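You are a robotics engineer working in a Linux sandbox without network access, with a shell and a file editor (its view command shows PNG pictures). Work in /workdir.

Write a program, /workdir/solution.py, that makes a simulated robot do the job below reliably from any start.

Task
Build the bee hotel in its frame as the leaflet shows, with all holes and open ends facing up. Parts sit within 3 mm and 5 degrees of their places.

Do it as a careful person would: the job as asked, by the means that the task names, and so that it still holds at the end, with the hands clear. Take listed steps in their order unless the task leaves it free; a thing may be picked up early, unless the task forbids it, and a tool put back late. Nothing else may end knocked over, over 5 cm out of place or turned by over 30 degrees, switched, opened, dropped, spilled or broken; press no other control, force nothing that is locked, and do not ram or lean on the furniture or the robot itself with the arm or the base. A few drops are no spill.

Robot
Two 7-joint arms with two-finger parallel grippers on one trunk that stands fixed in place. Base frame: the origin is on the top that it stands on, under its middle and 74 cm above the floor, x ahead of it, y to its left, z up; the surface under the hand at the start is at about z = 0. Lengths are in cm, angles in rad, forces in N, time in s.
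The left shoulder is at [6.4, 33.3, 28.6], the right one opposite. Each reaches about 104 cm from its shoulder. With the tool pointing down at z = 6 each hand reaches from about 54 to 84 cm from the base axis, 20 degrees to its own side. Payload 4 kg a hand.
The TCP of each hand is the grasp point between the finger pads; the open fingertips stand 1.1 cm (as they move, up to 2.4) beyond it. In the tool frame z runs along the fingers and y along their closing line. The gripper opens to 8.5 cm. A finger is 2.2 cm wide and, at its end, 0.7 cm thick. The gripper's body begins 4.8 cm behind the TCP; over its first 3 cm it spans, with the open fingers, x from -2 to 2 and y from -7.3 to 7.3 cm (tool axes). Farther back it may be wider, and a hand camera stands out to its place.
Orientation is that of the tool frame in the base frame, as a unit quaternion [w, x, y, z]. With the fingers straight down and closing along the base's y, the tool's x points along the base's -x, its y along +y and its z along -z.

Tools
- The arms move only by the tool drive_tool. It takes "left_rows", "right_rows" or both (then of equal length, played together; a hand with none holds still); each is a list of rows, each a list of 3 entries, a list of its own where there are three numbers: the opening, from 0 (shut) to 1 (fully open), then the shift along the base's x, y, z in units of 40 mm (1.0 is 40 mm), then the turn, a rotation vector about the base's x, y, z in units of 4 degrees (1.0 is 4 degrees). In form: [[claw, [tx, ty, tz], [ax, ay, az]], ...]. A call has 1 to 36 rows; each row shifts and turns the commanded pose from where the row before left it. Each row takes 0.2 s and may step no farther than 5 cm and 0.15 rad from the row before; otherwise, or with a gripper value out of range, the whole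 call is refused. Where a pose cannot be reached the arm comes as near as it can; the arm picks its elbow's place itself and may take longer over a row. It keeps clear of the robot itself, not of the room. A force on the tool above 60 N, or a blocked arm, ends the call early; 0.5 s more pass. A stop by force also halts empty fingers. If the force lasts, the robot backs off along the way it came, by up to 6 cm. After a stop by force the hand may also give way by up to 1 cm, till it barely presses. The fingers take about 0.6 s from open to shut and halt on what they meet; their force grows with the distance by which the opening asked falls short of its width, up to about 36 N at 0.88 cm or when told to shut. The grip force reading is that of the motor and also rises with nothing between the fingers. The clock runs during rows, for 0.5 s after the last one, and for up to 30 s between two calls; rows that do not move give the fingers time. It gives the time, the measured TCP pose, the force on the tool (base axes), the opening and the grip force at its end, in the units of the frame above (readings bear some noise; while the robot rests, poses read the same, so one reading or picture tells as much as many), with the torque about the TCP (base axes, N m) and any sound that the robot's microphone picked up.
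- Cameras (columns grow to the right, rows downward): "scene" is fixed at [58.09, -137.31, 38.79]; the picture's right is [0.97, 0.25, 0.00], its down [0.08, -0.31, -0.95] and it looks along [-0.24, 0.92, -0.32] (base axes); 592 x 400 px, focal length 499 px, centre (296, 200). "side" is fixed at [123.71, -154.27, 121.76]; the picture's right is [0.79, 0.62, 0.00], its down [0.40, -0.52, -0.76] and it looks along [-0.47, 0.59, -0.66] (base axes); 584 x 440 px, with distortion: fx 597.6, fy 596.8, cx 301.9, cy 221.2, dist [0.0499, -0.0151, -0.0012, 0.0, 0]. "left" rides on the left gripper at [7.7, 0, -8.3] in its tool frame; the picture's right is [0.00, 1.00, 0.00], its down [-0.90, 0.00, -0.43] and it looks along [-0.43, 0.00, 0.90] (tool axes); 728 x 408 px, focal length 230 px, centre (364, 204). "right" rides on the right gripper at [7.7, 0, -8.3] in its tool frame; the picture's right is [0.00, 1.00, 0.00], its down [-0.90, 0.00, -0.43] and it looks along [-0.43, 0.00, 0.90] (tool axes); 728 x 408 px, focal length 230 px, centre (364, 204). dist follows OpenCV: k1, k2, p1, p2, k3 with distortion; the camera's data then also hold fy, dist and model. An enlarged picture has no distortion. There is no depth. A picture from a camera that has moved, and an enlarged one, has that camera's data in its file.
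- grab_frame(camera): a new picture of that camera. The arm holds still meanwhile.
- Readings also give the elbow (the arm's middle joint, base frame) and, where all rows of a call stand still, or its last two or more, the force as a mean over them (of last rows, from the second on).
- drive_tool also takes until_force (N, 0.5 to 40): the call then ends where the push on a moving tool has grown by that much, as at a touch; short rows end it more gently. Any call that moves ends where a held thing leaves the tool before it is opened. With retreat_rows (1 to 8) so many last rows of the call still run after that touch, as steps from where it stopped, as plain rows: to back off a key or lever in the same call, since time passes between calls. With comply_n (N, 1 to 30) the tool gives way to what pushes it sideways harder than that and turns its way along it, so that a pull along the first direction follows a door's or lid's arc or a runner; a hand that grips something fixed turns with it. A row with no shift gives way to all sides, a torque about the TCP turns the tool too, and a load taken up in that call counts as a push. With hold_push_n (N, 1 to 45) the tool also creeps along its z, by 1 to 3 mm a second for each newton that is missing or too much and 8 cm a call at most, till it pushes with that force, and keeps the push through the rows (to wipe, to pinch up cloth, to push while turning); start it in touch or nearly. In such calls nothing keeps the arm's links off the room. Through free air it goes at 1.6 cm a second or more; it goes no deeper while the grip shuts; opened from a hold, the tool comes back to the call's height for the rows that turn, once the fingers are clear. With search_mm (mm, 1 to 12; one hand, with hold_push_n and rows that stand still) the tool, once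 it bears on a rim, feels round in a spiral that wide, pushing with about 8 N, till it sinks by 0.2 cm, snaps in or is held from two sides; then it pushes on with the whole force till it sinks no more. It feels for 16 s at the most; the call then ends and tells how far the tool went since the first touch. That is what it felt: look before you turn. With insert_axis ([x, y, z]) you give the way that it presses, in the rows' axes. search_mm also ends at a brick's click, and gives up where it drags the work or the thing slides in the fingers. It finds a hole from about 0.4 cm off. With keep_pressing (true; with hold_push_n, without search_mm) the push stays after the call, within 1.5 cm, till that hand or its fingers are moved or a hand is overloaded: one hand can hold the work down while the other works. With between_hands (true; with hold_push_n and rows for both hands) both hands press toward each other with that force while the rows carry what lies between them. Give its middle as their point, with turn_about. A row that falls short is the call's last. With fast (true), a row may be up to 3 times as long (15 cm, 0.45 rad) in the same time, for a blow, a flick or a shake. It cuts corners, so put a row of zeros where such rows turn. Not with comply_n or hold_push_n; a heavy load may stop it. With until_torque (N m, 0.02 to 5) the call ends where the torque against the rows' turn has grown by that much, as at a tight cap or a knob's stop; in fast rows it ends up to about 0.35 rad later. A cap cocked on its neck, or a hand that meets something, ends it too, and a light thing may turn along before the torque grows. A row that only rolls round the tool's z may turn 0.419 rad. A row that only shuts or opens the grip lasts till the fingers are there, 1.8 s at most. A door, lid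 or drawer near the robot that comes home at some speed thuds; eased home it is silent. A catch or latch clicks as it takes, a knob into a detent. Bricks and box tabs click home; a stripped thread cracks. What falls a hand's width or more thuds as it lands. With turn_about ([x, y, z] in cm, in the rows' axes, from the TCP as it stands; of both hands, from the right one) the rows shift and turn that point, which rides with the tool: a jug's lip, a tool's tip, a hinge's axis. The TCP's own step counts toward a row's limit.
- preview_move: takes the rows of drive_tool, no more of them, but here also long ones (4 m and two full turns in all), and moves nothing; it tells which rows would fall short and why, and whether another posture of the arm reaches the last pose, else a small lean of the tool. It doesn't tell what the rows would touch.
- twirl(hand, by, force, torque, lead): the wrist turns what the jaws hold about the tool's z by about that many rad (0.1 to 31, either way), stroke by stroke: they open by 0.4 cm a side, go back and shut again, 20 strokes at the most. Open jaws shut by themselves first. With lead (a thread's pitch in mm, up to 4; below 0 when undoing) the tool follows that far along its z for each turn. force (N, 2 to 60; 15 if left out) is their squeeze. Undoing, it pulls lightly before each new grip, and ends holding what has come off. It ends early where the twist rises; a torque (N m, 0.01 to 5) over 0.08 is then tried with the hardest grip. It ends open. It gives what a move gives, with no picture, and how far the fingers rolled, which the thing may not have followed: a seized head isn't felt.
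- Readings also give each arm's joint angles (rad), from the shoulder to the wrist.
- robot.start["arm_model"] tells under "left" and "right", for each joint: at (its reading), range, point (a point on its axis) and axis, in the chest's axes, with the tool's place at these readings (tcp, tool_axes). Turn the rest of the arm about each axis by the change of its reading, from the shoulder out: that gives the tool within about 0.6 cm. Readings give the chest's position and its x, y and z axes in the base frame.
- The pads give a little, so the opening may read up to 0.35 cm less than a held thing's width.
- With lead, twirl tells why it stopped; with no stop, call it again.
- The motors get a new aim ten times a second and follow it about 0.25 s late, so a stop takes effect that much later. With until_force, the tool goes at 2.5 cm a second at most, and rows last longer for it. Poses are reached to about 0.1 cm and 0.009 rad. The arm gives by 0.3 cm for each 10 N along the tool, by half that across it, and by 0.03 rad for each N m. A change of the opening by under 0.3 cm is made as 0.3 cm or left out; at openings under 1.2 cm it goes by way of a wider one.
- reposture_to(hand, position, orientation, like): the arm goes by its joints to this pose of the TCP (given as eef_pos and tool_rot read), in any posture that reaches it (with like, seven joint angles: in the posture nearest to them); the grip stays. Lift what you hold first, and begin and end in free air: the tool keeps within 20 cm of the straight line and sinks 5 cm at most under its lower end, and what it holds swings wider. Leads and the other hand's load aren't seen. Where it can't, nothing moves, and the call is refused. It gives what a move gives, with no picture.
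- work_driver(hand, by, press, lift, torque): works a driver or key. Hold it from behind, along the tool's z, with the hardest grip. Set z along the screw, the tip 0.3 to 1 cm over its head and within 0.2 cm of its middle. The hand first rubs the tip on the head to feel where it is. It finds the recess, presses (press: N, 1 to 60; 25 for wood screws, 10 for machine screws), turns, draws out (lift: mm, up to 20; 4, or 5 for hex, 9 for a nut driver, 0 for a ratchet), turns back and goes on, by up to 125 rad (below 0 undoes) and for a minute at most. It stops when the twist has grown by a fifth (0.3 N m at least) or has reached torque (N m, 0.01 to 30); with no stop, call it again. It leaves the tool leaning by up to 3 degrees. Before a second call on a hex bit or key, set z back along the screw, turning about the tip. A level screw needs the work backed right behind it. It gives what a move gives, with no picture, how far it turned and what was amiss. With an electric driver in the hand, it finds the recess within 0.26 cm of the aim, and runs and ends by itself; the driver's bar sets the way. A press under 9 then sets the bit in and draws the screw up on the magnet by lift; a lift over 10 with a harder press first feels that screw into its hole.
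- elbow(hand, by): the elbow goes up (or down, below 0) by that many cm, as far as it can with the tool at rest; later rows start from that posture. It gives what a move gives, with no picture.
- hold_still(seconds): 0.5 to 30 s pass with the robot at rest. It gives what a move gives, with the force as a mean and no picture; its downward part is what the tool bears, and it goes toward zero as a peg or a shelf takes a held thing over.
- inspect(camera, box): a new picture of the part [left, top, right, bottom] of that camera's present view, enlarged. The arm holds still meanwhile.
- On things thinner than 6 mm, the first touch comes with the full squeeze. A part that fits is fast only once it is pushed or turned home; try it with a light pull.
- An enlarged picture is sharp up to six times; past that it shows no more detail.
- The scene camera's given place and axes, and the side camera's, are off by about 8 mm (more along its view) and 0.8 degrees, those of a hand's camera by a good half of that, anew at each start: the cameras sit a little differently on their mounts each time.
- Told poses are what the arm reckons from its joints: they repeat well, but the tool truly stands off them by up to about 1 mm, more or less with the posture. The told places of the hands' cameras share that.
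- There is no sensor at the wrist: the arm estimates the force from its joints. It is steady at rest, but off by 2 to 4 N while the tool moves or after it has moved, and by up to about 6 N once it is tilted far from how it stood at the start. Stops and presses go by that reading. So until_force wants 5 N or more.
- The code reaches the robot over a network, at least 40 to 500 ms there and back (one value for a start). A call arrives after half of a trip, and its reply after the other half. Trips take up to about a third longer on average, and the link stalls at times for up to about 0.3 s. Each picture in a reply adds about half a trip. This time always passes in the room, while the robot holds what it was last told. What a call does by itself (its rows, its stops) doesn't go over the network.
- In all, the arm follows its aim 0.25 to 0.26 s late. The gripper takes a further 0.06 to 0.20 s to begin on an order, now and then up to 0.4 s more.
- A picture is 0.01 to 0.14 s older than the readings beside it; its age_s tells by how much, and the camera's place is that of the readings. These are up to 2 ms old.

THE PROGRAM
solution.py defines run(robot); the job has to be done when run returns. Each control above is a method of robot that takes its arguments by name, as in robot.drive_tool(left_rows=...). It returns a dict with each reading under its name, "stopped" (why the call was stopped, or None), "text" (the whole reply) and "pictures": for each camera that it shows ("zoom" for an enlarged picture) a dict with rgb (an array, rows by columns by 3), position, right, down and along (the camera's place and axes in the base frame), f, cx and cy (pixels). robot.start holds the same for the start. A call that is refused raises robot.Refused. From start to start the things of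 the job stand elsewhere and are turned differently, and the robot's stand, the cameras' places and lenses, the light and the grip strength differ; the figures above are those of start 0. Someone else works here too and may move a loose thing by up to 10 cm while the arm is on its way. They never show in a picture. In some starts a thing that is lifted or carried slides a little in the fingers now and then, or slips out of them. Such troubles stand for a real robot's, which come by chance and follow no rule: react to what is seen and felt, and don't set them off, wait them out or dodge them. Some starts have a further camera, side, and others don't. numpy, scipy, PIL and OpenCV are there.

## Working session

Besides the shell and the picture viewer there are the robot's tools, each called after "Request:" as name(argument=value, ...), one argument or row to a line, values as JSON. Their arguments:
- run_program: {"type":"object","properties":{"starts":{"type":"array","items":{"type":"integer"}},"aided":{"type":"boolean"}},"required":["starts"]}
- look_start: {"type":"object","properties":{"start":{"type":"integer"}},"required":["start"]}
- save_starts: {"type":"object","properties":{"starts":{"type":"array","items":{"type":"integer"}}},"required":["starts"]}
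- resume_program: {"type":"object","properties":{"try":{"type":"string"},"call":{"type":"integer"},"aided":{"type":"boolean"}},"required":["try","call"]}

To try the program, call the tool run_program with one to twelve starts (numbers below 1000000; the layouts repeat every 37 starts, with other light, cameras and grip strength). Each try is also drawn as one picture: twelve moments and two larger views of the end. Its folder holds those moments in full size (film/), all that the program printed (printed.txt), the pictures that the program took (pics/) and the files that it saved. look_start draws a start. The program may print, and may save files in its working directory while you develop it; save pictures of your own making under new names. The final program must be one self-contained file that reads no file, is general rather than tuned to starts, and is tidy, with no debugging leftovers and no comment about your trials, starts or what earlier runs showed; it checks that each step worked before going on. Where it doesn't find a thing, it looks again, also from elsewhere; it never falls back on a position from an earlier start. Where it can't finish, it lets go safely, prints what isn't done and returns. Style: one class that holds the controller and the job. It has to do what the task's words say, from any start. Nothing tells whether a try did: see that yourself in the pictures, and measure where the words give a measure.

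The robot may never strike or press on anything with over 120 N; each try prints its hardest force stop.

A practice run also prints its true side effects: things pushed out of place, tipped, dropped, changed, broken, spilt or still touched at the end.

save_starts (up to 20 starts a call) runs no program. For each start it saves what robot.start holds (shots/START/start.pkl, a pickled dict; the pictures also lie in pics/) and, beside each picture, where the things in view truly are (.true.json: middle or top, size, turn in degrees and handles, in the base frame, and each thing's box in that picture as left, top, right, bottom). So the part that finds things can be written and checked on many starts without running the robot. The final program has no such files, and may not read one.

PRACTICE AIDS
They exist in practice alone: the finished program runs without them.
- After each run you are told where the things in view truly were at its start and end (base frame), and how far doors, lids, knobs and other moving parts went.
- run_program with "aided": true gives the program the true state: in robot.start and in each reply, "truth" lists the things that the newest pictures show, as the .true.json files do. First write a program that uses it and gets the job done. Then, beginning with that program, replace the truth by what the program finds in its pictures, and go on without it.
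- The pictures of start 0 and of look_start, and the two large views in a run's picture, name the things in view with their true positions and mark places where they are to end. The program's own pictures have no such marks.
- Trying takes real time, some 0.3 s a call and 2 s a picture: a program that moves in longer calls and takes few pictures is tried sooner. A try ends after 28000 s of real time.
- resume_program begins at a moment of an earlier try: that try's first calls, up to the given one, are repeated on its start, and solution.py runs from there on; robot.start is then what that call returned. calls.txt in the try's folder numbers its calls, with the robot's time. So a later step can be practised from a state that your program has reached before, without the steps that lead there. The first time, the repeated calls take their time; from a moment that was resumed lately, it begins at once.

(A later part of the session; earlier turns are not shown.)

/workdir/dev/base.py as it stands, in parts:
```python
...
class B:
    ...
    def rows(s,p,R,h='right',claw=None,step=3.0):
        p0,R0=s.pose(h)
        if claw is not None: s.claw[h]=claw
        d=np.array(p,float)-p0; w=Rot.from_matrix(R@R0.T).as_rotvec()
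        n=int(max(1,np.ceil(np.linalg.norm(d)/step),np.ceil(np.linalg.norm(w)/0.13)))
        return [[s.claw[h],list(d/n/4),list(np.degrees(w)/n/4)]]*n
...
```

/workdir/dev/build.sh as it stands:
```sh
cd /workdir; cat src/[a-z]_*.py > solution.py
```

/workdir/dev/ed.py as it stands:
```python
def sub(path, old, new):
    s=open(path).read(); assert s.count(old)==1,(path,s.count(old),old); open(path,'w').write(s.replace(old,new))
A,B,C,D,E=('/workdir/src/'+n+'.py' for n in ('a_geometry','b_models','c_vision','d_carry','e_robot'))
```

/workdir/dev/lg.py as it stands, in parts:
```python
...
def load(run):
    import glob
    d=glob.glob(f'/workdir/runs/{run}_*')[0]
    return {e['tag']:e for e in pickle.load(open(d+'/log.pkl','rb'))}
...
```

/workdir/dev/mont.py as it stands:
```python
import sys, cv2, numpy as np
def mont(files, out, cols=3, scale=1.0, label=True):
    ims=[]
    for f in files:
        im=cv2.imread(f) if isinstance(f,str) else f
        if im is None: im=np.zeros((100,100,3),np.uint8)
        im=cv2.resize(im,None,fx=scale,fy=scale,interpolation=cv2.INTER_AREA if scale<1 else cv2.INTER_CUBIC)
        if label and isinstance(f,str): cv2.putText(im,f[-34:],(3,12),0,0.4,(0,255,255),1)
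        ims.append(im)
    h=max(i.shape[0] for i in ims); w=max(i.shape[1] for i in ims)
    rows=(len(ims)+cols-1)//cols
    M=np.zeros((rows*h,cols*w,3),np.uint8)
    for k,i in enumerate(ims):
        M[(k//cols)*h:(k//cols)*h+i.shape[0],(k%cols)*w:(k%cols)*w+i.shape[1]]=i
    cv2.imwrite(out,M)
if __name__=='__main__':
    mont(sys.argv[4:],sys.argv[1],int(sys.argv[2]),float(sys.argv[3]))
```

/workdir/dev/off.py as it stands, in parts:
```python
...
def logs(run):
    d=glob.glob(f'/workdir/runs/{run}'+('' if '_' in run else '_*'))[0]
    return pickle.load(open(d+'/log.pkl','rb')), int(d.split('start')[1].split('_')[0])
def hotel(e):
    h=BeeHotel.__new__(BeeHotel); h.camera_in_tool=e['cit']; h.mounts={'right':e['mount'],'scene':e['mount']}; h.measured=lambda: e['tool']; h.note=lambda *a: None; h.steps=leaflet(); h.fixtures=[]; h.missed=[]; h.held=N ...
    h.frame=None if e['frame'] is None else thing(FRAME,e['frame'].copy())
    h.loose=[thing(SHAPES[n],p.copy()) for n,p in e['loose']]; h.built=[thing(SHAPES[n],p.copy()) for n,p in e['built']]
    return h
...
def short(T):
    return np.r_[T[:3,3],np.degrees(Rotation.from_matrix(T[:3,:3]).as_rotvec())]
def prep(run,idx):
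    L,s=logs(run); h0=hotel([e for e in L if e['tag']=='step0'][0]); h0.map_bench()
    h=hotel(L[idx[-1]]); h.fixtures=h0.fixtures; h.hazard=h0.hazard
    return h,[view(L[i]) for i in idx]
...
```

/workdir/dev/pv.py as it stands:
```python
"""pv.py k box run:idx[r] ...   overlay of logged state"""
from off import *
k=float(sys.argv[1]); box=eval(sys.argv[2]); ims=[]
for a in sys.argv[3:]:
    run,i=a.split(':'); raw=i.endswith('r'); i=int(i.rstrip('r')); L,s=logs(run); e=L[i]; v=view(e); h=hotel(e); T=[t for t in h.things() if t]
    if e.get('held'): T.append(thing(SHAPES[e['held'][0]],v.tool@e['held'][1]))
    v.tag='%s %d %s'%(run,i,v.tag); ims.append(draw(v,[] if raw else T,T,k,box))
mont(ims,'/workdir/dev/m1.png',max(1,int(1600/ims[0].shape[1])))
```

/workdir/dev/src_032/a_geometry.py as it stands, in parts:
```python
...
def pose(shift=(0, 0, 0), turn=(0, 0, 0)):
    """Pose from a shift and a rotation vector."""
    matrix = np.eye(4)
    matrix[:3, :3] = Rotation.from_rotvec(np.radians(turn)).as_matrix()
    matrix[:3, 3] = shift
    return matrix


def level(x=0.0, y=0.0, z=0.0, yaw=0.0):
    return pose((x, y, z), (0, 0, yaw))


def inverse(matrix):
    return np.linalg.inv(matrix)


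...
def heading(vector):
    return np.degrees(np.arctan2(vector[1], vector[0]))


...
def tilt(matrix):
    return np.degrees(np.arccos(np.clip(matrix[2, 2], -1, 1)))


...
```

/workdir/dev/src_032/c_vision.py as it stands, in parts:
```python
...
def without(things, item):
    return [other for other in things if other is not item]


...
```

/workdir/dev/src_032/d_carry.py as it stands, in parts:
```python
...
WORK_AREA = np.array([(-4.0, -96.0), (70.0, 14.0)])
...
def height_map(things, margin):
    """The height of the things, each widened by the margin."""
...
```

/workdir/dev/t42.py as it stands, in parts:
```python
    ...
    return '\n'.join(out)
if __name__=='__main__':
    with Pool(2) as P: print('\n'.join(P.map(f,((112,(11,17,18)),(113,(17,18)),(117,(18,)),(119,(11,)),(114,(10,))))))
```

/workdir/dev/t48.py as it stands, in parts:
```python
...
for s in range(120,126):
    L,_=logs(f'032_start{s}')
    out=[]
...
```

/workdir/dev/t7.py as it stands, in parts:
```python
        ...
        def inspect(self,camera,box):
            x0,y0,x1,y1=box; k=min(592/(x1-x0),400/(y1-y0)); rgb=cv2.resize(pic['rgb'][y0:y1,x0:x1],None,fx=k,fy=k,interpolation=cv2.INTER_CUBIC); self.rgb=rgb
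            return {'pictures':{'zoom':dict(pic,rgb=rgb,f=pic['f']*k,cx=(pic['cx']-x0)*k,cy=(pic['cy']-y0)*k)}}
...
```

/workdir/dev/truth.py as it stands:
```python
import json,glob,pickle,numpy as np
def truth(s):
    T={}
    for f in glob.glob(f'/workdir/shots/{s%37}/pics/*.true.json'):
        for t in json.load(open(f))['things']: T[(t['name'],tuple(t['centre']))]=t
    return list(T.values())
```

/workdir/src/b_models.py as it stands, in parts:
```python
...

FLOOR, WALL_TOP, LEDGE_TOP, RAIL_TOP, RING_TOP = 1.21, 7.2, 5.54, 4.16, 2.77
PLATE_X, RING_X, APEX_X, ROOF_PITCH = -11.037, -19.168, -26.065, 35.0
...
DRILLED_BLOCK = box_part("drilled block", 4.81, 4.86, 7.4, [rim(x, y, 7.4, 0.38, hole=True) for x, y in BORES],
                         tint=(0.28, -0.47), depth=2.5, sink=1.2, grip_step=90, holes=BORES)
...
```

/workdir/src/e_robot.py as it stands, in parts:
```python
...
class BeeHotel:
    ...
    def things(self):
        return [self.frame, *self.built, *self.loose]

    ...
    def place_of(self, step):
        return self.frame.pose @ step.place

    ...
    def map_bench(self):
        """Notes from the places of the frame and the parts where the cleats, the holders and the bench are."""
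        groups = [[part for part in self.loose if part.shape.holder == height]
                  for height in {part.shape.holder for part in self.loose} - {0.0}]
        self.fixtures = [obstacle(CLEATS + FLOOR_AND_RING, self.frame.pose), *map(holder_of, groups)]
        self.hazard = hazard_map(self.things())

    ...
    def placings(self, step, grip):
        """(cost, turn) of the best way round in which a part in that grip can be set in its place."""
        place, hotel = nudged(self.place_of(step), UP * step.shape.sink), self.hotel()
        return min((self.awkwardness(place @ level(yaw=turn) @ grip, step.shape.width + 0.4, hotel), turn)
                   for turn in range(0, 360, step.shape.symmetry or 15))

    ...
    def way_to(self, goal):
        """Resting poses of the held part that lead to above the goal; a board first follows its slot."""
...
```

View /workdir/runs/036_start187/film.png

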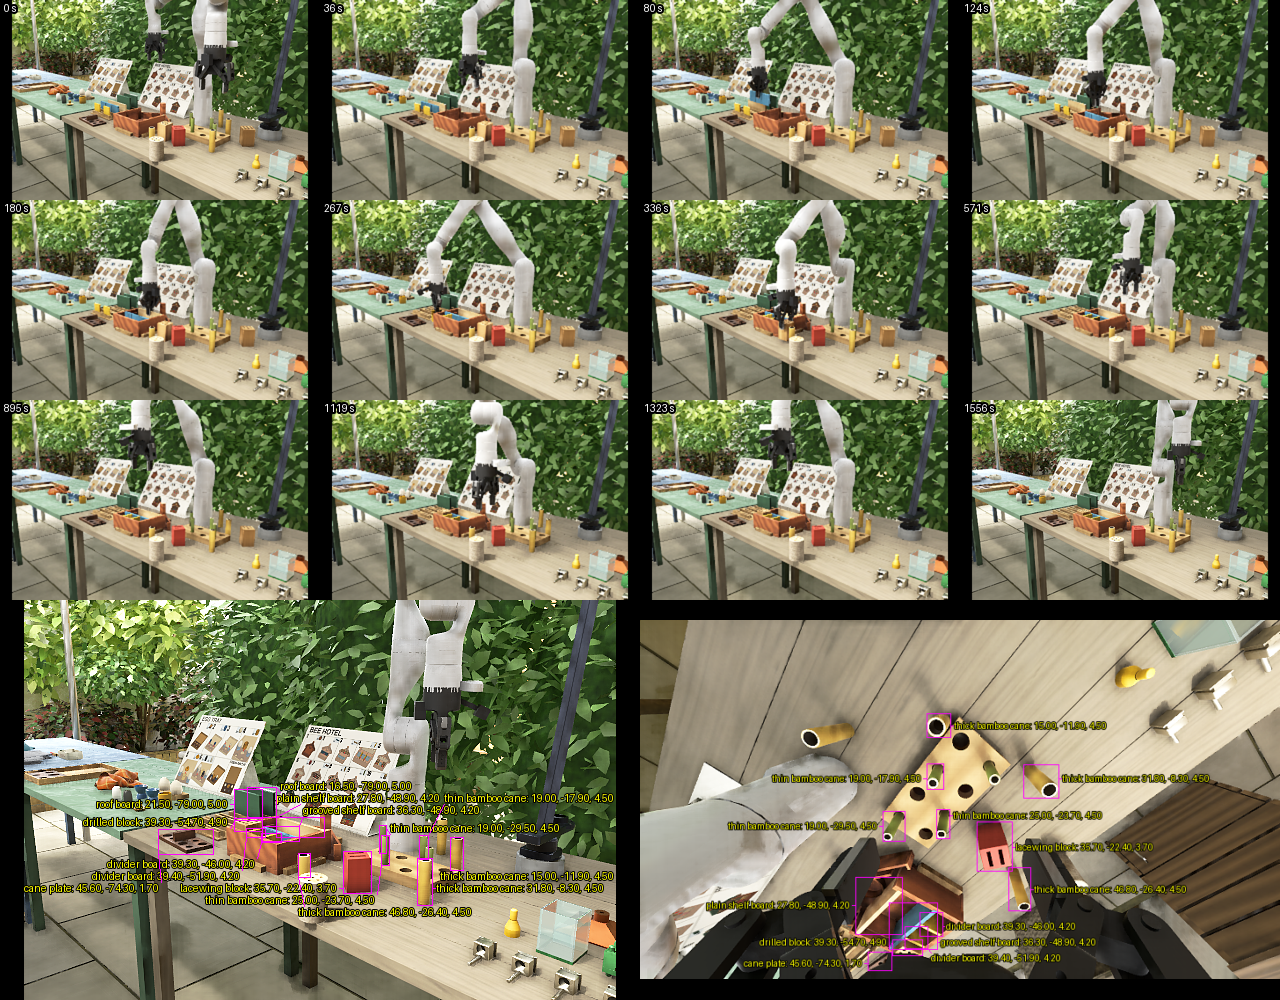

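```bash
cd /workdir && cat src/d_carry.py
```

```text
# ---------------------------------------------------------------- maps of the bench
# Maps cover the work area: heights in cells of half a cm, all others in cells of one cm.

WORK_AREA = np.array([(-4.0, -96.0), (70.0, 14.0)])
MAP_X, MAP_Y = np.meshgrid(*(np.arange(low, high) for low, high in WORK_AREA.T))


def around(spot, reach):
    return spot[:2] - reach, spot[:2] + reach


def holder_of(parts):
    """A box round parts that stands for the rack or stand that holds them."""
    points = np.vstack([corners_of(part)[:, :2] for part in parts]).astype(np.float32)
    middle, size, yaw = cv2.minAreaRect(points)
    outline = cv2.boxPoints((middle, (size[0] + 4.4, size[1] + 4.4), yaw))
    return obstacle([solid(outline, 0, parts[0].shape.holder)], np.eye(4))


def height_map(things, margin):
    """The height of the things, each widened by the margin."""
    heights = np.zeros(2 * np.array(MAP_X.shape), np.float32)
    bodies = [apply(other.pose, body.corners) for other in things for body in other.shape.solids]
    for corners in sorted(bodies, key=lambda c: c[:, 2].max()):
        cells = np.round(2 * (corners[:, :2] - WORK_AREA[0])).astype(np.int32)
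        cv2.fillConvexPoly(heights, cv2.convexHull(cells), corners[:, 2].max())
    return cv2.dilate(heights, cv2.getStructuringElement(cv2.MORPH_ELLIPSE, (1 + 2 * round(2 * margin),) * 2))


def height_at(heights, points):
    return sample(heights, 2 * (points[..., :2] - WORK_AREA[0]))


def hazard_map(things):
    """Zero well inside the area that the things span, which is surely on the bench; it grows toward the outside."""
    points = np.vstack([corners_of(item)[:, :2] for item in things]) - WORK_AREA[0]
    outside = cv2.fillConvexPoly(np.ones(MAP_X.shape, np.uint8), cv2.convexHull(np.round(points).astype(np.int32)), 0)
    beyond, within = (cv2.distanceTransform(side, cv2.DIST_L2, 5) for side in (outside, 1 - outside))
    return (np.maximum(10 + beyond - within, 0) / 5) ** 2


def lift_map(heights, load):
    """How far a load of points must be lifted, when shifted to each cell, to clear the heights."""
    load = load[np.argsort(load[:, 2])]
    cells, lowest = np.unique(np.round(2 * load[:, :2]).astype(int), axis=0, return_index=True)
    border, (rows, columns) = np.abs(cells).max(), heights.shape
    padded, lift = np.pad(heights, border), np.full(MAP_X.shape, -np.inf)
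    for (x, y), z in zip(cells + border, load[lowest, 2]):
        np.maximum(lift, padded[y:y + rows:2, x:x + columns:2] - z, out=lift)
    return lift


def strain_map(tool, lift):
    """The arm's strain when the tool is shifted to each cell and lifted; the column's near side counts too."""
    shifts = np.dstack([MAP_X, MAP_Y, lift])
    radius = np.linalg.norm((shifts + tool[:3, 3] - SHOULDER)[..., :2], axis=2)
    return strain(tool, shifts) + 0.3 * np.maximum(22 - radius, 0)


def load_points(shape, grip):
    """Points on a held part and on the gripper, in the part's axes."""
    body = [shape.edges[:, :3] * (scale, scale, 1) for scale in (0.4, 0.7, 1.0)]
    return np.vstack([*body, apply(grip, gripper_points(gap_for(shape, grip)))])


def cheapest_cells(lifts, tolls, climb_tolls, start, end):
    """The cells (layer, row, column) of the cheapest way through a stack of maps."""
    numbers = np.arange(lifts.size).reshape(lifts.shape)
    strides = np.array(numbers.strides) // numbers.itemsize
    lifts, tolls, climb_tolls = map(np.ravel, np.broadcast_arrays(lifts, tolls, climb_tolls))
    links = []
    for step in ((1, 0, 0), (0, 1, 0), (0, 0, 1), (0, 1, 1), (0, 1, -1)):
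        here = numbers[:len(numbers) - step[0], 1:-1, 1:-1].ravel()
        there = here + strides @ step
        links.append((np.linalg.norm(step) * (tolls[here] + tolls[there]) / 2
                      + climb_tolls[here] * np.abs(lifts[here] - lifts[there]), here, there))
    costs, here, there = np.hstack(links)
    graph = coo_matrix((costs, (here.astype(int), there.astype(int))), shape=(lifts.size,) * 2)
    onward = dijkstra(graph, directed=False, indices=numbers[end], return_predecessors=True)[1]
    way = [numbers[start]]
    while onward[way[-1]] >= 0:
        way.append(onward[way[-1]])
    return np.unravel_index(way, numbers.shape)


def low_way(shape, grip, start, goal, heights, hazard):
    """Upright poses of a held part, resting on the heights, that lead from above the start to above the goal.

    The way keeps low, away from the bench's edge and within the arm's reach.
    """
    load, yaw = load_points(shape, grip), heading(start[:, 0])
    turn = (to_polar(goal @ grip) - to_polar(start @ grip))[[1, 3]].sum()
    turn += (heading(goal[:, 0]) - yaw - turn + 180) % 360 - 180
    yaws = np.linspace(yaw, yaw + turn, int(abs(turn) / 7) + 2)
    lifts = np.array([lift_map(heights, apply(level(yaw=angle), load)) for angle in yaws])
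    strains = np.array([strain_map(level(yaw=angle) @ grip, lift) for angle, lift in zip(yaws, lifts)])
    cells = [np.round(where[:2, 3] - WORK_AREA[0]).astype(int)[::-1] for where in (start, goal)]
    cells = np.clip(cells, 1, np.array(MAP_X.shape) - 2)
    tolls = 1 + 0.5 * lifts + 0.5 * hazard + 8 * strains
    way = cheapest_cells(lifts, tolls, 1.5 + 3 * hazard, (0, *cells[0]), (-1, *cells[1]))
    way = [level(MAP_X[r, c], MAP_Y[r, c], lifts[n, r, c], yaws[n]) for n, r, c in zip(*way)]
    way[0][:2, 3], way[-1][:2, 3] = start[:2, 3], goal[:2, 3]
    return way


def along_slot(shape, grip, start, goal, rack, heights):
    """Upright poses of a held board, resting on the heights, that lead along its slot till it is out of the rack."""
    box, load = rack.shape.solids[0], load_points(shape, grip)
    end = np.argmax(box.normals @ start[:3, 0] * dot(start[:3, 0], (goal - start)[:3, 3]))
    length = box.offsets[end] - dot(box.normals[end], start[:3, 3]) + shape.length / 2
    way = [level(*(start[:3, 3] + d * box.normals[end])[:2], 0, heading(start[:, 0])) for d in np.arange(length + 2.5)]
    lifts = [np.max(height_at(heights, apply(where, load)[None]) - load[:, 2]) for where in way]
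    return [nudged(where, UP * max(lift, shape.seat)) for where, lift in zip(way, lifts)]


# ---------------------------------------------------------------- fallen parts

def likeness(view, shape, known):
    """How near each pixel's colour is to the shape's; zero on the known parts of that shape."""
    near = np.exp(-(off_tint(view.image, shape) / 0.25) ** 2).astype(np.float32)
    for part in known:
        pixels, depth = project(view, corners_of(part))
        if part.shape is shape and depth.min() > 3:
            cv2.fillConvexPoly(near, cv2.convexHull(np.round(pixels).astype(np.int32)), 0.0)
    return near


def agreement(shape, turns, middles, view, colours, field):
    """For many poses of a shape about its middle, how well a view's colours and edge field agree with it."""
    def pixels_of(points):
        return project(view, (points - shape.middle) @ turns.transpose(0, 2, 1) + middles[:, None])[0]

    colour = sample(colours, pixels_of(shape.core)).mean(axis=1)
    edges = shape.edges[::len(shape.edges) // 140 * 2 + 1]
    tangents, first, second, rounding = edges[:, 3:6], edges[:, 6:9], edges[:, 9:12], edges[:, 12:]
    to_eye = (view.pose[:3, 3] - middles)[:, None] @ turns + shape.middle - edges[:, :3]
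    faceless = ~first.any(axis=1)
    seen = faceless | (dot(to_eye, first) > 0) | (dot(to_eye, second) > 0)
    points = edges[:, :3] + rounding * unit(first + second + faceless[:, None] * np.cross(tangents, to_eye))
    pixels = pixels_of(points)
    along = unit(pixels_of(points + 0.01 * tangents) - pixels)
    return colour + np.sum(seen * dot(sample(field, pixels), doubled(along)), axis=1) / (seen.sum(axis=1) + 1)


def scattered(shape, area, heights, random, count=24000):
    """Turns and middles of parts strewn over the area, half of them askew, on the bench or on the heights."""
    quarters = Rotation.from_euler("xyz", 90 * random.integers(0, 4, (count, 3)), degrees=True)
    askew = Rotation.from_rotvec(random.normal(0, 0.5, (count, 3)) * random.integers(0, 2, (count, 1)))
    turns = Rotation.from_rotvec(UP * random.uniform(0, 2 * np.pi, (count, 1))) * askew * quarters
    places = random.uniform(*area, (count, 2))
    rests = height_at(heights, places[None])[0] * np.clip(random.uniform(-0.5, 1.5, count), 0, 1)
    return turns, np.c_[places, rests + half_height(shape, turns.as_matrix())]


def tumbled(part, heights, random, count=8000):
    """Turns and middles of parts that fell from the part's pose, onto the bench or the heights, and tipped a little."""
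    size = random.uniform(0.1, 1, (count, 1))
    tips = Rotation.from_rotvec(size * random.normal(0, (0.8, 0.8, 0.4), (count, 3)))
    turns = tips * Rotation.from_matrix(part.pose[:3, :3])
    places = middle_of(part)[:2] + size * random.normal(0, 5, (count, 2))
    rests = height_at(heights, places[None])[0] + half_height(part.shape, turns.as_matrix())
    return turns, np.c_[places, np.where(random.integers(0, 2, count), rests, random.uniform(0, 11, count))]


def half_height(shape, turns):
    """How far the turned shape reaches down from its middle."""
    return -(turns[..., 2, :] @ (shape.solids[0].corners - shape.middle).T).min(axis=-1)


def likely_poses(views, shape, swarm, heights, known, random):
    """Poses at which the views may show a part; a swarm of turns and middles closes in on them."""
    images = [(likeness(view, shape, known), edge_field(view.image)) for view in views]

    def scores(turns, middles):
        matrices = turns.as_matrix()
        middles[:, 2] = np.maximum(middles[:, 2], half_height(shape, matrices))
        core = (shape.core - shape.middle) @ matrices.transpose(0, 2, 1) + middles[:, None]
        buried = np.mean(core[..., 2] < height_at(heights, core) - 0.3, axis=1)
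        return np.mean([agreement(shape, matrices, middles, *layer) for layer in layers], axis=0) - 0.7 * buried

    turns, middles = swarm
    for stride, blur, kept in ((1.3, 3.2, 600), (1.0, 2.8, 300), (0.7, 2.3, 120), (0.4, 1.7, 40), (0.2, 1.2, 12)):
        layers = [(view, *(cv2.GaussianBlur(image, (0, 0), blur) for image in pair))
                  for view, pair in zip(views, images)]
        batches = [scores(turns[i:i + 2000], middles[i:i + 2000]) for i in range(0, len(middles), 2000)]
        best = np.argsort(-np.concatenate(batches))[:kept]
        for _ in range(8):
            parents = np.tile(best, 1200 // kept)
            steps = random.normal(0, stride, (len(parents), 6)) * random.uniform(0, 1, (len(parents), 1))
            steps[:kept] = 0
            turns = Rotation.from_rotvec(0.25 * steps[:, 3:]) * turns[parents]
            middles = middles[parents] + steps[:, :3]
            best = scores(turns, middles).reshape(-1, kept).argmax(axis=0) * kept + np.arange(kept)
        turns, middles = turns[best], middles[best]
    return [pose(middle, np.degrees(turn)) @ pose(-shape.middle) for turn, middle in zip(turns.as_rotvec(), middles)]


def twins(shape, where):
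    """The poses in which a part fills about the same room as at this one."""
    turns = [(0, 0, 0), (180, 0, 0), (0, 180, 0), (0, 0, 180)]
    turns += [(0, 90, 0), (0, -90, 0)] * (shape is DIVIDER) + [(0, 0, 90)] * (shape.grip_step == 90)
    return [where @ pose(shape.middle, turn) @ pose(-shape.middle) for turn in turns]


def openness(views, part, things):
    """Near 1 where the views show a part's holes at its top or none at its foot, near -1 the other way round."""
    shape, votes = part.shape, [0.0]
    for view, (height, sign) in product(views, ((shape.top, 1), (0, -1)) * bool(shape.holes)):
        end = part.pose @ level(z=height)
        holes = apply(end, [(x, y, 0) for x, y in shape.holes])
        border = apply(end, [(shape.width / 2 - 0.2) * direction(angle) for angle in range(0, 360, 30)])
        facing = sign * dot(unit(view.pose[:3, 3] - end[:3, 3]), end[:3, 2])
        if facing > 0.2 and in_sight(view, holes, things).all():
            dark, light = (np.median(sample(view.image, project(view, spots)[0][None]).sum(axis=2))
                           for spots in (holes, border))
            votes.append(sign * facing * np.interp(dark / (light + 1), (0.5, 0.85), (1, -1)))
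    return np.clip(3 * sum(votes), -1, 1)


def bite(shape, grip):
    """The area, in square cm, over which a pad bears on the part; on a round one, along a narrow band."""
    x, z = np.meshgrid(span(1.0, 0.1), fingertip(gap_for(shape, grip)) - np.arange(0.1, 3.0, 0.1))
    pad = apply(grip, np.c_[x.ravel(), np.zeros(x.size), z.ravel()])
    half = np.array([shape.length, shape.width]) / 2 if shape.symmetry else 0.15
    on_part = np.all(np.abs(pad[:, :2]) < half, axis=1) & (pad[:, 2] > 0) & (pad[:, 2] < shape.height)
    return 0.01 * np.sum(on_part)


def grips_from_all_sides(part):
    """Yields (cost, grip) for tool poses, in a part's axes, that come at it from above however it lies.

    Those cost least in which the part can then be stood upright.
    """
    shape = part.shape
    for turn, lean in product(range(0, 360, min(shape.grip_step, 90)), range(-140, 141, 10)):
        axes = level(yaw=turn) @ pose(turn=(0, -lean, 0)) @ TOOL_DOWN
        slant, gap = tilt(part.pose @ axes @ TOOL_DOWN), gap_for(shape, axes)
        if slant > 52 or gap > 7.0:
            continue
        for share, depth in product((0.25, 0.5, 0.75), np.arange(-2.1, 1.6, 0.15)):
            grip = level(z=share * shape.height) @ axes @ level(z=depth - fingertip(gap))
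            area, stands = bite(shape, grip), abs(lean) < 58 and apply(grip, gripper_points(gap))[:, 2].min() > 0.3
            if area > 0.2 and apply(inverse(grip), shape.solids[0].corners)[:, 2].min() > -4.3:
                askew = abs((part.pose @ axes)[2, 1])
                yield 1 / min(area, 1.5) + 0.03 * (slant + abs(lean)) + 5 * askew + 6 * (not stands), grip


def free_spot(shape, grip, heights, tolls):
    """The best pose in which to set a held part down on the bench: upright, or else lying handy for standing it up."""
    def lift_and_cost(tool):
        needed = np.maximum(lift_map(heights, apply(rest, load_points(shape, inverse(rest) @ tool))), 0)
        return needed, 15 * needed + 8 * strain_map(tool, needed)

    across = level(yaw=90 - heading(grip[:, 1]))
    best = (np.inf, None)
    for tip, yaw in product((0, 90, -90), range(0, 360, 15)):
        rest = level(yaw=yaw) @ pose(turn=(0, tip, 0)) @ across @ pose(-shape.middle)
        rest = nudged(rest, UP * half_height(shape, rest[:3, :3]))
        if tilt(rest @ grip @ TOOL_DOWN) < 62:
            lift, costs = lift_and_cost(rest @ grip)
            if tip:
                next_tool = level(z=3.0, yaw=heading(rest[:, 2])) @ pose(turn=(0, 45, 0)) @ TOOL_DOWN
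                costs += 15 + 2 * np.sqrt(lift_and_cost(next_tool)[1])
            costs += tolls
            cell = np.unravel_index(costs.argmin(), costs.shape)
            if costs[cell] < best[0]:
                best = costs[cell], nudged(rest, (MAP_X[cell], MAP_Y[cell], lift[cell]))
    return best[1]
```

```bash
cd /workdir/dev && sed -n '/== step 4/,/LOST/p' ../runs/036_start187/notes.txt | cut -c1-170; cat > t50.py <<'E'
from off import *
h,v=prep('036_start187',[68])
L,_=logs('036_start187'); e=L[68]
print(e['held'] and e['held'][0], short(e['tool']))
p=min([p for p in h.loose if p.shape is DRILLED_BLOCK],key=lambda p:np.linalg.norm(p.pose[:2,3]-e['tool'][:2,3]))
h.loose=without(h.loose,p); h.held=p; h.in_hand=inverse(e['tool'])@p.pose; h.aim=e['tool']
st=h.steps[4]; turn=level(yaw=h.placings(st,inverse(h.in_hand))[1])
w=h.way_to(h.place_of(st)@turn)
print(' '.join('(%.0f,%.0f,%.1f,%.0f h%.1f)'%(*x[:3,3],heading(x[:,0]),h.hazard[int(x[1,3]+96),int(x[0,3]+4)]) for x in w[::2]))
print([(p.shape.name[:5],*p.pose[:2,3].round()) for p in h.loose if p.pose[0,3]>42])
E
python t50.py
```

```text
== step 4 t 301.80 #64
pick drilled block 6.74 [ 35.64 -30.17   0.  ] [ 29.77   5.46   7.03 266.74   0.    -0.  ] #64
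  seen drilled block [-0.04 -0.11 -0.07] (0.99,142) #65
  gauge [48.34 48.65] 13 13 13 13 #66
pick drilled block 6.75 [ 35.59 -30.28   0.  ] [ 29.72   5.26   7.03 266.87   0.    -0.  ] #66
  seen drilled block [-0.08  0.05  0.9 ] (0.96,197) #67
  seen drilled block [ 0.03 -0.06 -1.06] (0.91,194) #68
    gap 4.85 #68
  way [(58, 8.4), (8, 8.5)] #68
  lost in path of 62 foot [ 47.01 -50.95   7.53] #68
LOST [ 46.99 -50.98  14.56] #68
None [ 35.5   -30.25    7.    123.735 130.569   0.   ]
(36,-30,-0.1,3 h0.0) (36,-30,-0.1,-11 h0.0) (38,-32,-0.1,-11 h0.0) (39,-33,-0.1,-17 h0.0) (39,-33,-0.1,-31 h0.0) (40,-33,-0.1,-38 h0.0) (41,-33,-0.1,-44 h0.0) (41,-33,-0.1,-58 h0.0) (41,-33,-0.1,-71 h0.0) (41,-33,-0.1,-85 h0.0) (41,-33,-0.1,-99 h0.0) (41,-33,-0.1,-112 h0.0) (41,-33,-0.1,-126 h0.0) (42,-34,-0.1,-132 h0.0) (43,-34,-0.1,-139 h0.0) (43,-34,-0.1,-153 h0.0) (43,-34,-0.1,-166 h0.0) (44,-35,-0.1,-173 h0.0) (45,-35,-0.1,-180 h0.0) (47,-36,-0.1,-180 h0.4) (48,-38,-0.1,-180 h0.6) (48,-40,-0.1,-180 h0.6) (49,-42,-0.1,-180 h1.0) (49,-44,-0.1,-180 h1.3) (49,-46,-0.1,-180 h1.4) (49,-48,-0.1,-180 h1.4) (48,-50,1.1,-180 h1.0) (46,-52,7.1,-180 h0.4) (44,-52,7.2,-180 h0.1) (42,-52,7.2,-180 h0.0) (40,-54,7.2,-180 h0.0)
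[('cane ', np.float64(46.0), np.float64(-74.0)), ('log', np.float64(52.0), np.float64(-18.0)), ('thick', np.float64(47.0), np.float64(-26.0))]
```

```bash
cd /workdir/dev && python pv.py 1 None 036_start187:69 036_start187:70 036_start187:71 036_start187:72
```

```text
(no output)
```

View /workdir/dev/m1.png

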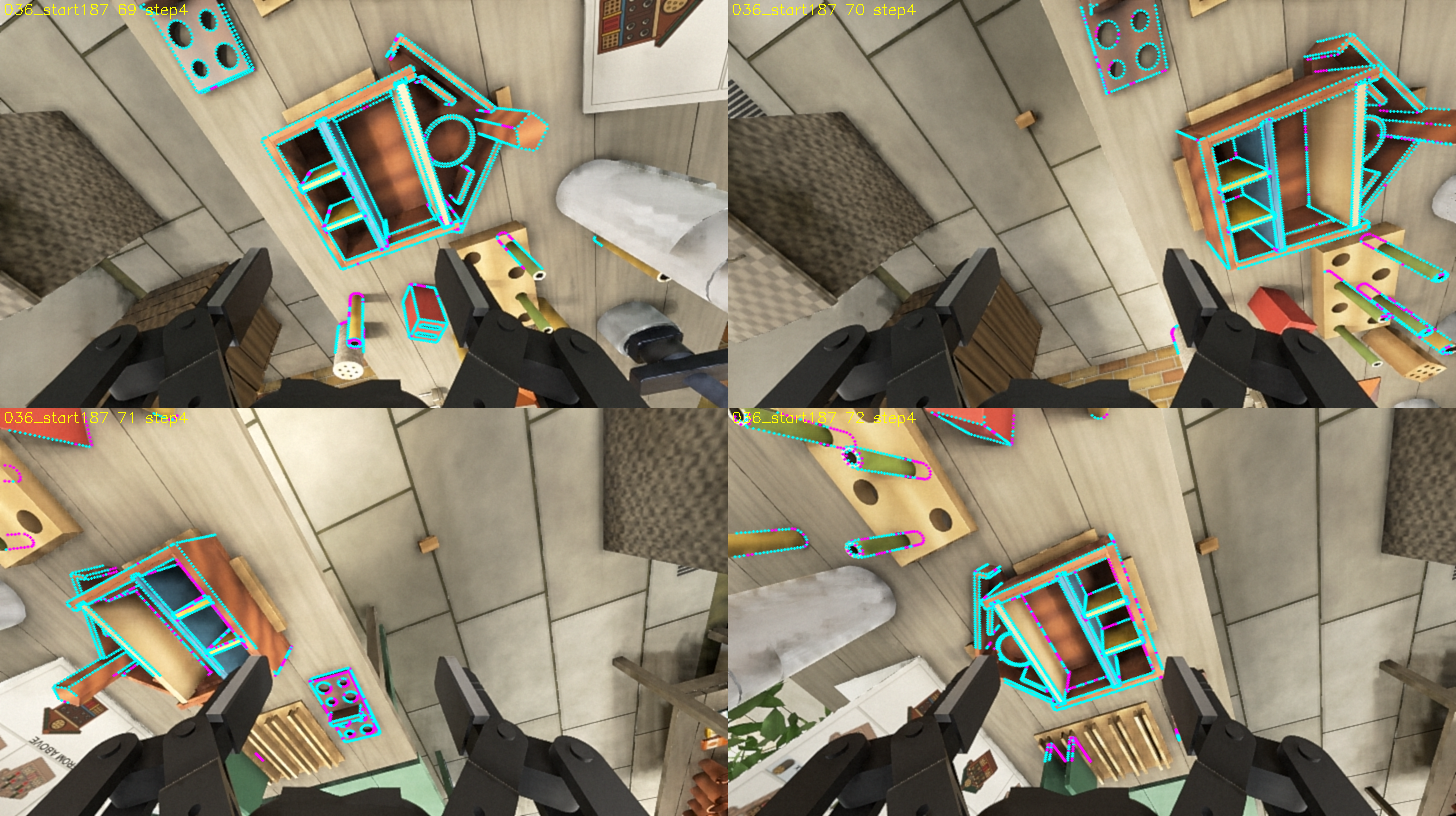

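```bash
cd /workdir/dev && cat > t51.py <<'E'
from off import *
import inspect
from multiprocessing import Pool
src=inspect.getsource(S.low_way)
VAR=[('1 + 0.5 * lifts + 0.5 * hazard','1.5 + 3 * hazard'),('1 + 0.5 * lifts + 1.5 * hazard','1.5 + 8 * hazard'),('1 + 0.5 * lifts + 3 * hazard','1.5 + 8 * hazard'),('1 + 0.5 * lifts + 1 * hazard','1.5 + 10 * np.sqrt(hazard)'),('1 + 0.5 * lifts + 2 * hazard','1.5 + 15 * np.sqrt(hazard)')]
def job(run):
    L,_=logs(run); h0=hotel([e for e in L if e['tag']=='step0'][0]); h0.map_bench(); res={}
    for k in (2,3,4,5,6,7,8,9,10,11,16):
        idx=[i for i,e in enumerate(L) if e['tag']==f'step{k}' and e['held']]
        if not idx: continue
        e=L[idx[0]-1]; h=hotel(e); h.fixtures=h0.fixtures; h.hazard=h0.hazard; st=h.steps[k]
        p=min([p for p in h.loose if p.shape is st.shape],key=lambda p:np.linalg.norm(p.pose[:2,3]-e['tool'][:2,3]))
        if tilt(p.pose)>5: continue
        h.loose=without(h.loose,p); h.held=p; h.in_hand=inverse(e['tool'])@p.pose; h.aim=e['tool']
        turn=level(yaw=h.placings(st,inverse(h.in_hand))[1])
        for n,(a,b) in enumerate(VAR):
            exec(src.replace(VAR[0][0],a).replace(VAR[0][1],b),vars(S))
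            w=h.way_to(h.place_of(st)@turn); res[k,n]=np.array([x[:3,3] for x in w])
    return run,res,h0.hazard,height_map(h0.things()+h0.fixtures,0)
if __name__=='__main__':
    runs=[f'036_start{s}' for s in range(185,195)]+[f'032_start{s}' for s in range(121,131)]
    R=Pool(8).map(job,runs); pickle.dump(R,open('/tmp/ways.pkl','wb'))
    for n in range(len(VAR)):
        tot=np.zeros(5)
        for run,res,hz,H in R:
            for (k,m),w in res.items():
                if m!=n: continue
                c=np.round(w[:,:2]-WORK_AREA[0]).astype(int); z=hz[c[:,1],c[:,0]]; cl=np.abs(np.diff(w[:,2],prepend=w[0,2]))/1.5
                tot+=[len(w)+cl.sum(),((1+cl)*(w[:,2]>3)).sum(),((1+cl)*(z>1)).sum(),((1+cl)*(z>0.1)*(w[:,2]>3)).sum(),1]
        print(VAR[n],(tot/tot[-1]).round(2))
E
nproc; time python t51.py
```

```text
2
('1 + 0.5 * lifts + 0.5 * hazard', '1.5 + 3 * hazard') [52.67 18.35  3.13  0.47  1.  ]
('1 + 0.5 * lifts + 1.5 * hazard', '1.5 + 8 * hazard') [51.84 19.19  2.01  0.25  1.  ]
('1 + 0.5 * lifts + 3 * hazard', '1.5 + 8 * hazard') [51.75 19.31  1.69  0.26  1.  ]
('1 + 0.5 * lifts + 1 * hazard', '1.5 + 10 * np.sqrt(hazard)') [52.16 19.05  2.59  0.08  1.  ]
('1 + 0.5 * lifts + 2 * hazard', '1.5 + 15 * np.sqrt(hazard)') [51.9  19.43  2.07  0.16  1.  ]
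real	0m48.212s
user	1m27.958s
sys	0m6.142s
```

```bash
cd /workdir/dev && cat > t52.py <<'E'
from off import *
R=pickle.load(open('/tmp/ways.pkl','rb')); rows=[]
for n in (0,4):
    ims=[]
    for run,res,hz,H in [R[i] for i in (0,2,5,8,9)]:
        im=cv2.resize(np.dstack([H*14]*3),None,fx=2,fy=2,interpolation=0); im[...,2]+=cv2.resize(np.minimum(hz,4)*25,im.shape[1::-1]); im=im.clip(0,255).astype(np.uint8)
        for (k,m),w in res.items():
            if m==n:
                c=((w[:,:2]-WORK_AREA[0])*4).astype(int)
                for a,b,z in zip(c,c[1:],w[1:,2]): cv2.line(im,tuple(a),tuple(b),(0,255,255) if z>3 else (0,200,0),1)
        ims.append(im)
    rows.append(np.hstack(ims))
cv2.imwrite('m1.png',np.vstack(rows))
E
python t52.py
```

```text
(no output)
```

View /workdir/dev/m1.png

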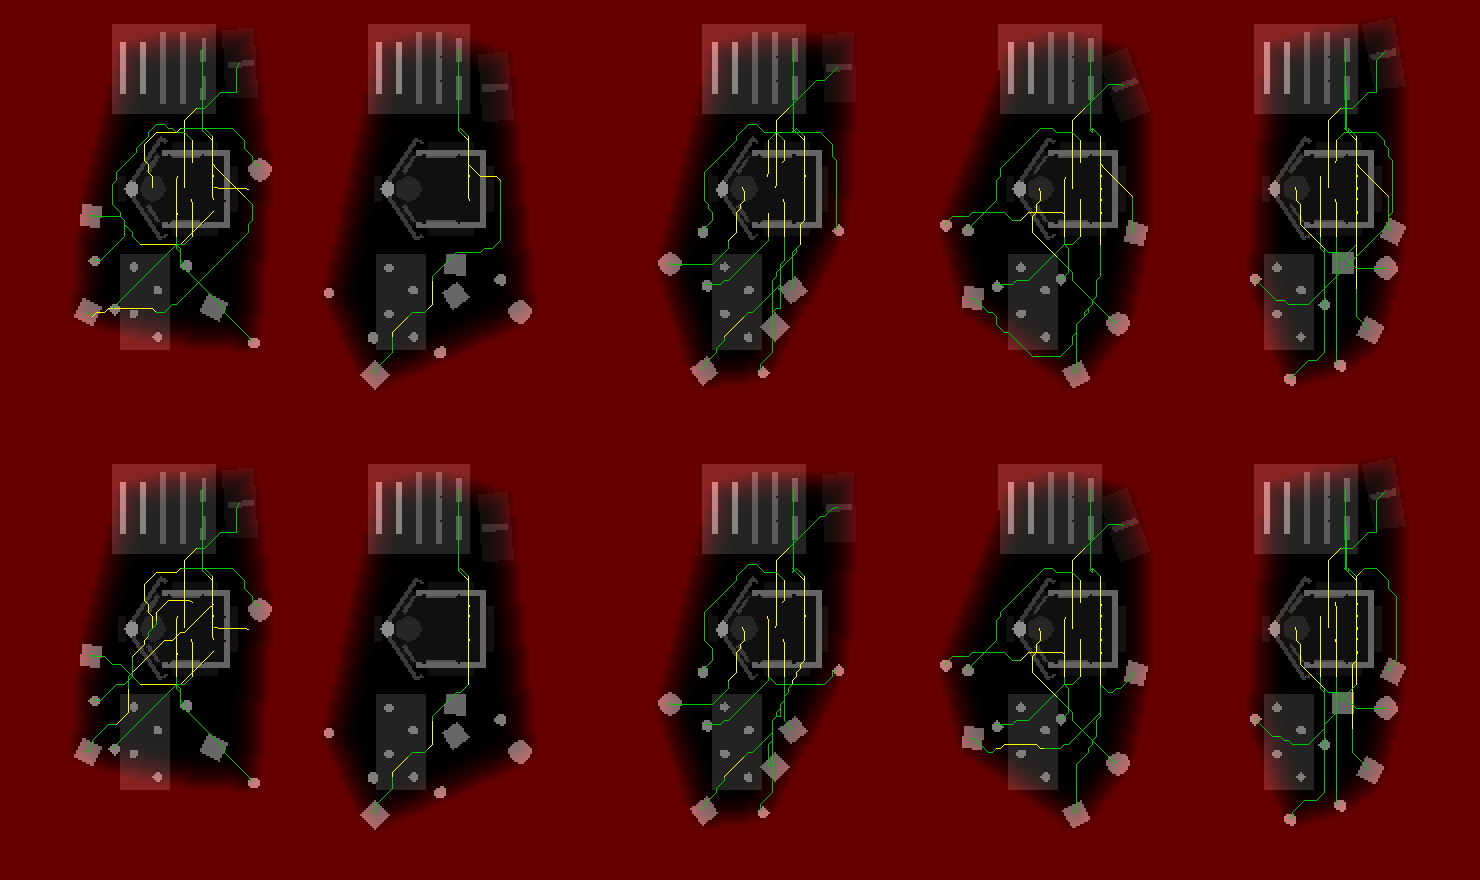

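```bash
cd /workdir/dev && python - <<'E'
from ed import *
sub(D,"1 + 0.5 * lifts + 0.5 * hazard","1 + 0.5 * lifts + 2 * hazard")
sub(D,"1.5 + 3 * hazard","1.5 + 15 * np.sqrt(hazard)")
sub(B,"1.21, 7.2, 5.54, 4.16","1.21, 7.2, 5.6, 4.16")
E
sh build.sh; cd ../runs; for r in $(ls -d 0[1-3]*_start* | cut -c1-3 | sort -u); do n=$(ls -d ${r}_* | wc -l); echo "$r n=$n ok=$(cat ${r}_*/printed.txt | grep -c 'is built') $(grep -H 'slipped out' ${r}_*/printed.txt | sed 's/.*start\([0-9]*\).*:the \(.*\) slipped.*/\1:\2/' | tr '\n' ',')"; done
```

```text
010 n=1 ok=0 
011 n=8 ok=0 
012 n=1 ok=0 
013 n=1 ok=0 
014 n=1 ok=0 
015 n=10 ok=0 3:grooved shelf,4:cane plate,7:divider,7:drilled block,7:drilled block,7:thick cane,7:thin cane,8:grooved shelf,
016 n=8 ok=0 3:thin cane,5:grooved shelf,5:plain shelf,7:cane plate,7:cane plate,7:thick cane,8:divider,
017 n=8 ok=0 5:drilled block,7:plain shelf,
018 n=3 ok=3 3:drilled block,8:lacewing block,
019 n=10 ok=7 48:thin cane,48:roof board,53:plain shelf,
020 n=1 ok=0 
021 n=1 ok=0 
022 n=1 ok=0 
023 n=4 ok=1 1:divider,1:drilled block,1:drilled block,1:cane plate,1:thick cane,4:divider,4:drilled block,4:cane plate,4:thick cane,51:divider,51:drilled block,51:cane plate,51:thick cane,6:divider,6:drilled block,6:cane plate,6:thick cane,6:thick cane,6:thin cane,6:thin cane,6:log,
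024 n=12 ok=11 
025 n=6 ok=6 1:grooved shelf,1:plain shelf,4:plain shelf,4:plain shelf,4:roof board,4:roof board,44:grooved shelf,44:grooved shelf,44:plain shelf,44:roof board,44:roof board,46:grooved shelf,46:grooved shelf,46:plain shelf,6:grooved shelf,6:plain shelf,6:roof board,6:roof board,6:roof board,6:roof board,9:grooved shelf,9:grooved shelf,9:roof board,9:roof board,
026 n=1 ok=0 
027 n=12 ok=10 86:plain shelf,86:drilled block,89:lacewing block,91:lacewing block,
028 n=1 ok=0 
029 n=4 ok=4 92:plain shelf,92:drilled block,
030 n=10 ok=10 113:thin cane,114:plain shelf,
031 n=4 ok=4 148:grooved shelf,148:plain shelf,151:roof board,154:grooved shelf,154:plain shelf,154:roof board,157:roof board,
032 n=11 ok=11 123:lacewing block,123:lacewing block,125:log,130:plain shelf,130:thin cane,
033 n=3 ok=3 149:thick cane,
034 n=3 ok=2 
035 n=3 ok=2 
036 n=10 ok=9 185:divider,185:lacewing block,187:drilled block,
```

```bash
cd /workdir/dev && cat drop.py; for r in 025 031; do for d in ../runs/${r}_*; do echo "## $d"; grep -E "^== step|lost in path|locate|FAILED|found in place|check" $d/notes.txt | awk '/== step/{printf "\n%s:", $3; next} /lost in/{sub(/.*foot/,""); sub(/#.*/,""); printf " lost%s",$0; next} /locate/{if(!seen[NR-1]){sub(/.*locate [a-z ]*/,""); sub(/#.*/,""); printf " -> %s",$0}; seen[NR]=1; next} /FAILED/{printf " FAIL"} /check|found in/{printf " ok"}' | grep lost | sed 's/  */ /g' | cut -c1-200; done; done
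```

```text
class Drop(Dev):
    dropped = []
    def survey(self):
        super().survey()
        if KEEP: self.steps = [s for k, s in enumerate(self.steps) if k in KEEP]
    def missing(self, shape):
        return max(0, super().missing(shape))
    def carry(self, goal):
        k = int(self.tag[4:])
        if self.dropped.count(k) < DROPS.get(k, 0):
            self.dropped.append(k); rng = np.random.default_rng(int(abs(self.frame.pose[0, 3]) * 1e6) + k + 100 * len(self.dropped))
            path = self.route([p for leg in self.legs_to(goal, CARRY_GAP) for p in leg], 1.5)
            cum = np.cumsum([0] + [np.linalg.norm((a - b)[:3, 3]) for a, b in zip(path, path[1:])])
            i = int(np.clip(np.searchsorted(cum, rng.uniform(2, cum[-1])), 2, len(path) - 1))
            self.drive(path[:i - 1], until_force=15)
            rows = []; g = (gap_for(self.held.shape, inverse(self.in_hand)) + 0.5) / FULL_GAP
            for p in path[i - 1:i + 1]:
                s, t = difference(self.aim, p); rows.append([g, (s / 4).tolist(), (t / 4).tolist()]); self.aim = p
            self.reply = self.robot.drive_tool(right_rows=rows, until_force=15); self.aim = self.measured()
            self.note('! FORCED DROP', self.held.shape.name, (path[i] @ self.in_hand)[:3, 3])
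            self.set_gap(0.0); self.check_grip(self.look())
        return super().carry(goal)
    def carry_out(self, step):
        self.count = getattr(self, 'count', -1) + 1; self.tag = 'step%d' % self.count
        try: super().carry_out(step)
        except RuntimeError as e:
            self.note('FAILED', repr(e)); print('skip', self.count, e)
            if self.held: self.set_down()
            self.steps = without(self.steps, step)
            for p in [p for p in self.loose if p.shape is step.shape and tilt(p.pose) > FALLEN_TILT][:1]:
                self.loose = without(self.loose, p); self.fixtures.append(obstacle(p.shape.solids, p.pose))
def run(robot):
    h = Drop(robot)
    try: h.build()
    finally: h.save()
## ../runs/025_start1
0: lost [ 41.57 -68.99 3.92] -> [ 41.57 -69.69 3.67] [ 0.05 -0. 1. ] 0.93 FAIL
1: lost [ 36.5 -68.1 8.48] -> [ 41.92 -69.28 2.61] [-0.99 -0.1 0.07] 0.89 FAIL
## ../runs/025_start4
1: lost [ 36.49 -71.1 5.4 ] -> [ 36.44 -71.94 3.69] [0. 0. 1.] 0.96 lost [ 36.46 -69.03 6.43] -> [ 40.05 -69.94 2.69] [-1. 0. 0.] 0.91 FAIL
2: lost [ 31.48 -61.02 5.46] -> [ 31.48 -62.58 4.49] [0. 0. 1.] 0.88 lost [ 33.06 -60.96 5.42] -> [ 32.26 -62.74 4.47] [0. 0. 1.] 0.91 ok
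## ../runs/025_start44
0: lost [ 41.57 -66.96 8.42] -> [ 41.78 -68.43 4.09] [ 0.11 -0.05 0.99] 0.92 lost [ 41.5 -65.34 8.5 ] -> [ 39.5 -67.95 3.63] [-0.84 0.02 0.54] 0.90 FAIL
1: -> [ 36.29 -78.94 3.74] [-0.11 0. 0.99] 0.99 lost [ 43. -48.98 8.44] -> [ 43.22 -48.98 7.84] [-1. 0.04 0. ] 0.87 FAIL
2: lost [ 31.56 -62.95 5.39] -> [ 31.01 -60.74 4.54] [ 0. -0. 1.] 0.84 lost [ 32.98 -58.97 5.28] -> [ 29.74 -57.23 4.52] [ 0. -0. 1.] 0.89 ok
## ../runs/025_start46
0: lost [ 31.62 -69.08 4.02] -> [ 31.72 -69.92 3.64] [ 0.07 -0. 1. ] 0.89 lost [ 31.49 -70.03 8.61] -> [ 31.77 -70.14 3.62] [ 0.1 -0. 0.99] 0.93 ok
1: lost [ 27.86 -49.04 8.38] -> [ 25.01 -50.38 4.84] [ 0.97 -0.25 0. ] 0.94 FAIL
## ../runs/025_start6
0: lost [ 36.46 -69.95 8.53] -> [ 36.68 -71.96 6.88] [ 0.05 -0.4 0.92] 0.83 ok
1: lost [ 33. -55.41 13.46] -> [ 30.33 -57.35 4.37] [-0.67 0.74 0.01] 0.71 FAIL
2: lost [ 28.07 -63. 7.91] -> [ 33.22 -68.82 4.14] [1. 0.02 0. ] 0.76 lost [ 23.05 -66.02 9.32] -> [ 23.51 -66.47 4.45] [0. 0. 1.] 0.77 FAIL
3: lost [ 29.94 -41.88 5.4 ] -> [ 32.39 -39.14 4.48] [ 0. -0. 1.] 0.78 lost [ 31.96 -39.97 8.95] -> [ 32.61 -39.97 3.82] [ 0.04 -0.61 0.79] 0.79 FAIL
## ../runs/025_start9
0: lost [ 31.46 -69.11 3.94] -> [ 31.64 -70.12 3.61] [ 0.09 -0. 1. ] 0.89 lost [ 35.99 -51.06 8.37] -> [ 36.35 -50.07 7.3 ] [-0.07 0.38 0.92] 0.93 FAIL
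2: lost [ 21.52 -62.02 5.36] -> [ 21.09 -60.79 4.45] [0. 0. 1.] 0.93 lost [ 21.03 -60.77 5.39] -> [ 20.95 -60.78 4.47] [0. 0. 1.] 0.90 ok
## ../runs/031_start148
0: lost [ 41.57 -68.11 8.43] -> [ 41.45 -70.98 3.68] [0. 0. 1.] 0.92 ok
1: lost [ 36.49 -67.1 8.43] -> [ 37. -70.27 2.8 ] [-1. -0.04 0.01] 0.95 FAIL
## ../runs/031_start151
2: lost [ 31.48 -65.05 4. ] -> [ 31.43 -63.42 4.78] [-0. 0.05 1. ] 0.84 ok
## ../runs/031_start154
0: lost [ 40.96 -55.96 8.44] -> [ 43.22 -57.12 5.36] [ 1. 0.01 -0.01] 0.84 FAIL
1: lost [ 32.98 -55.02 8.41] -> [ 32.81 -55.56 7.46] [-0. 0.39 0.92] 0.98 ok
3: lost [ 24.08 -49.11 7.75] -> [ 16.17 -49.73 1.34] [-0.6 -0.8 0. ] 0.90 FAIL
## ../runs/031_start157
2: lost [ 21.53 -63.07 5.42] -> [ 21.6 -62.21 2.63] [0.71 0.5 0.5 ] 0.89 ok
```

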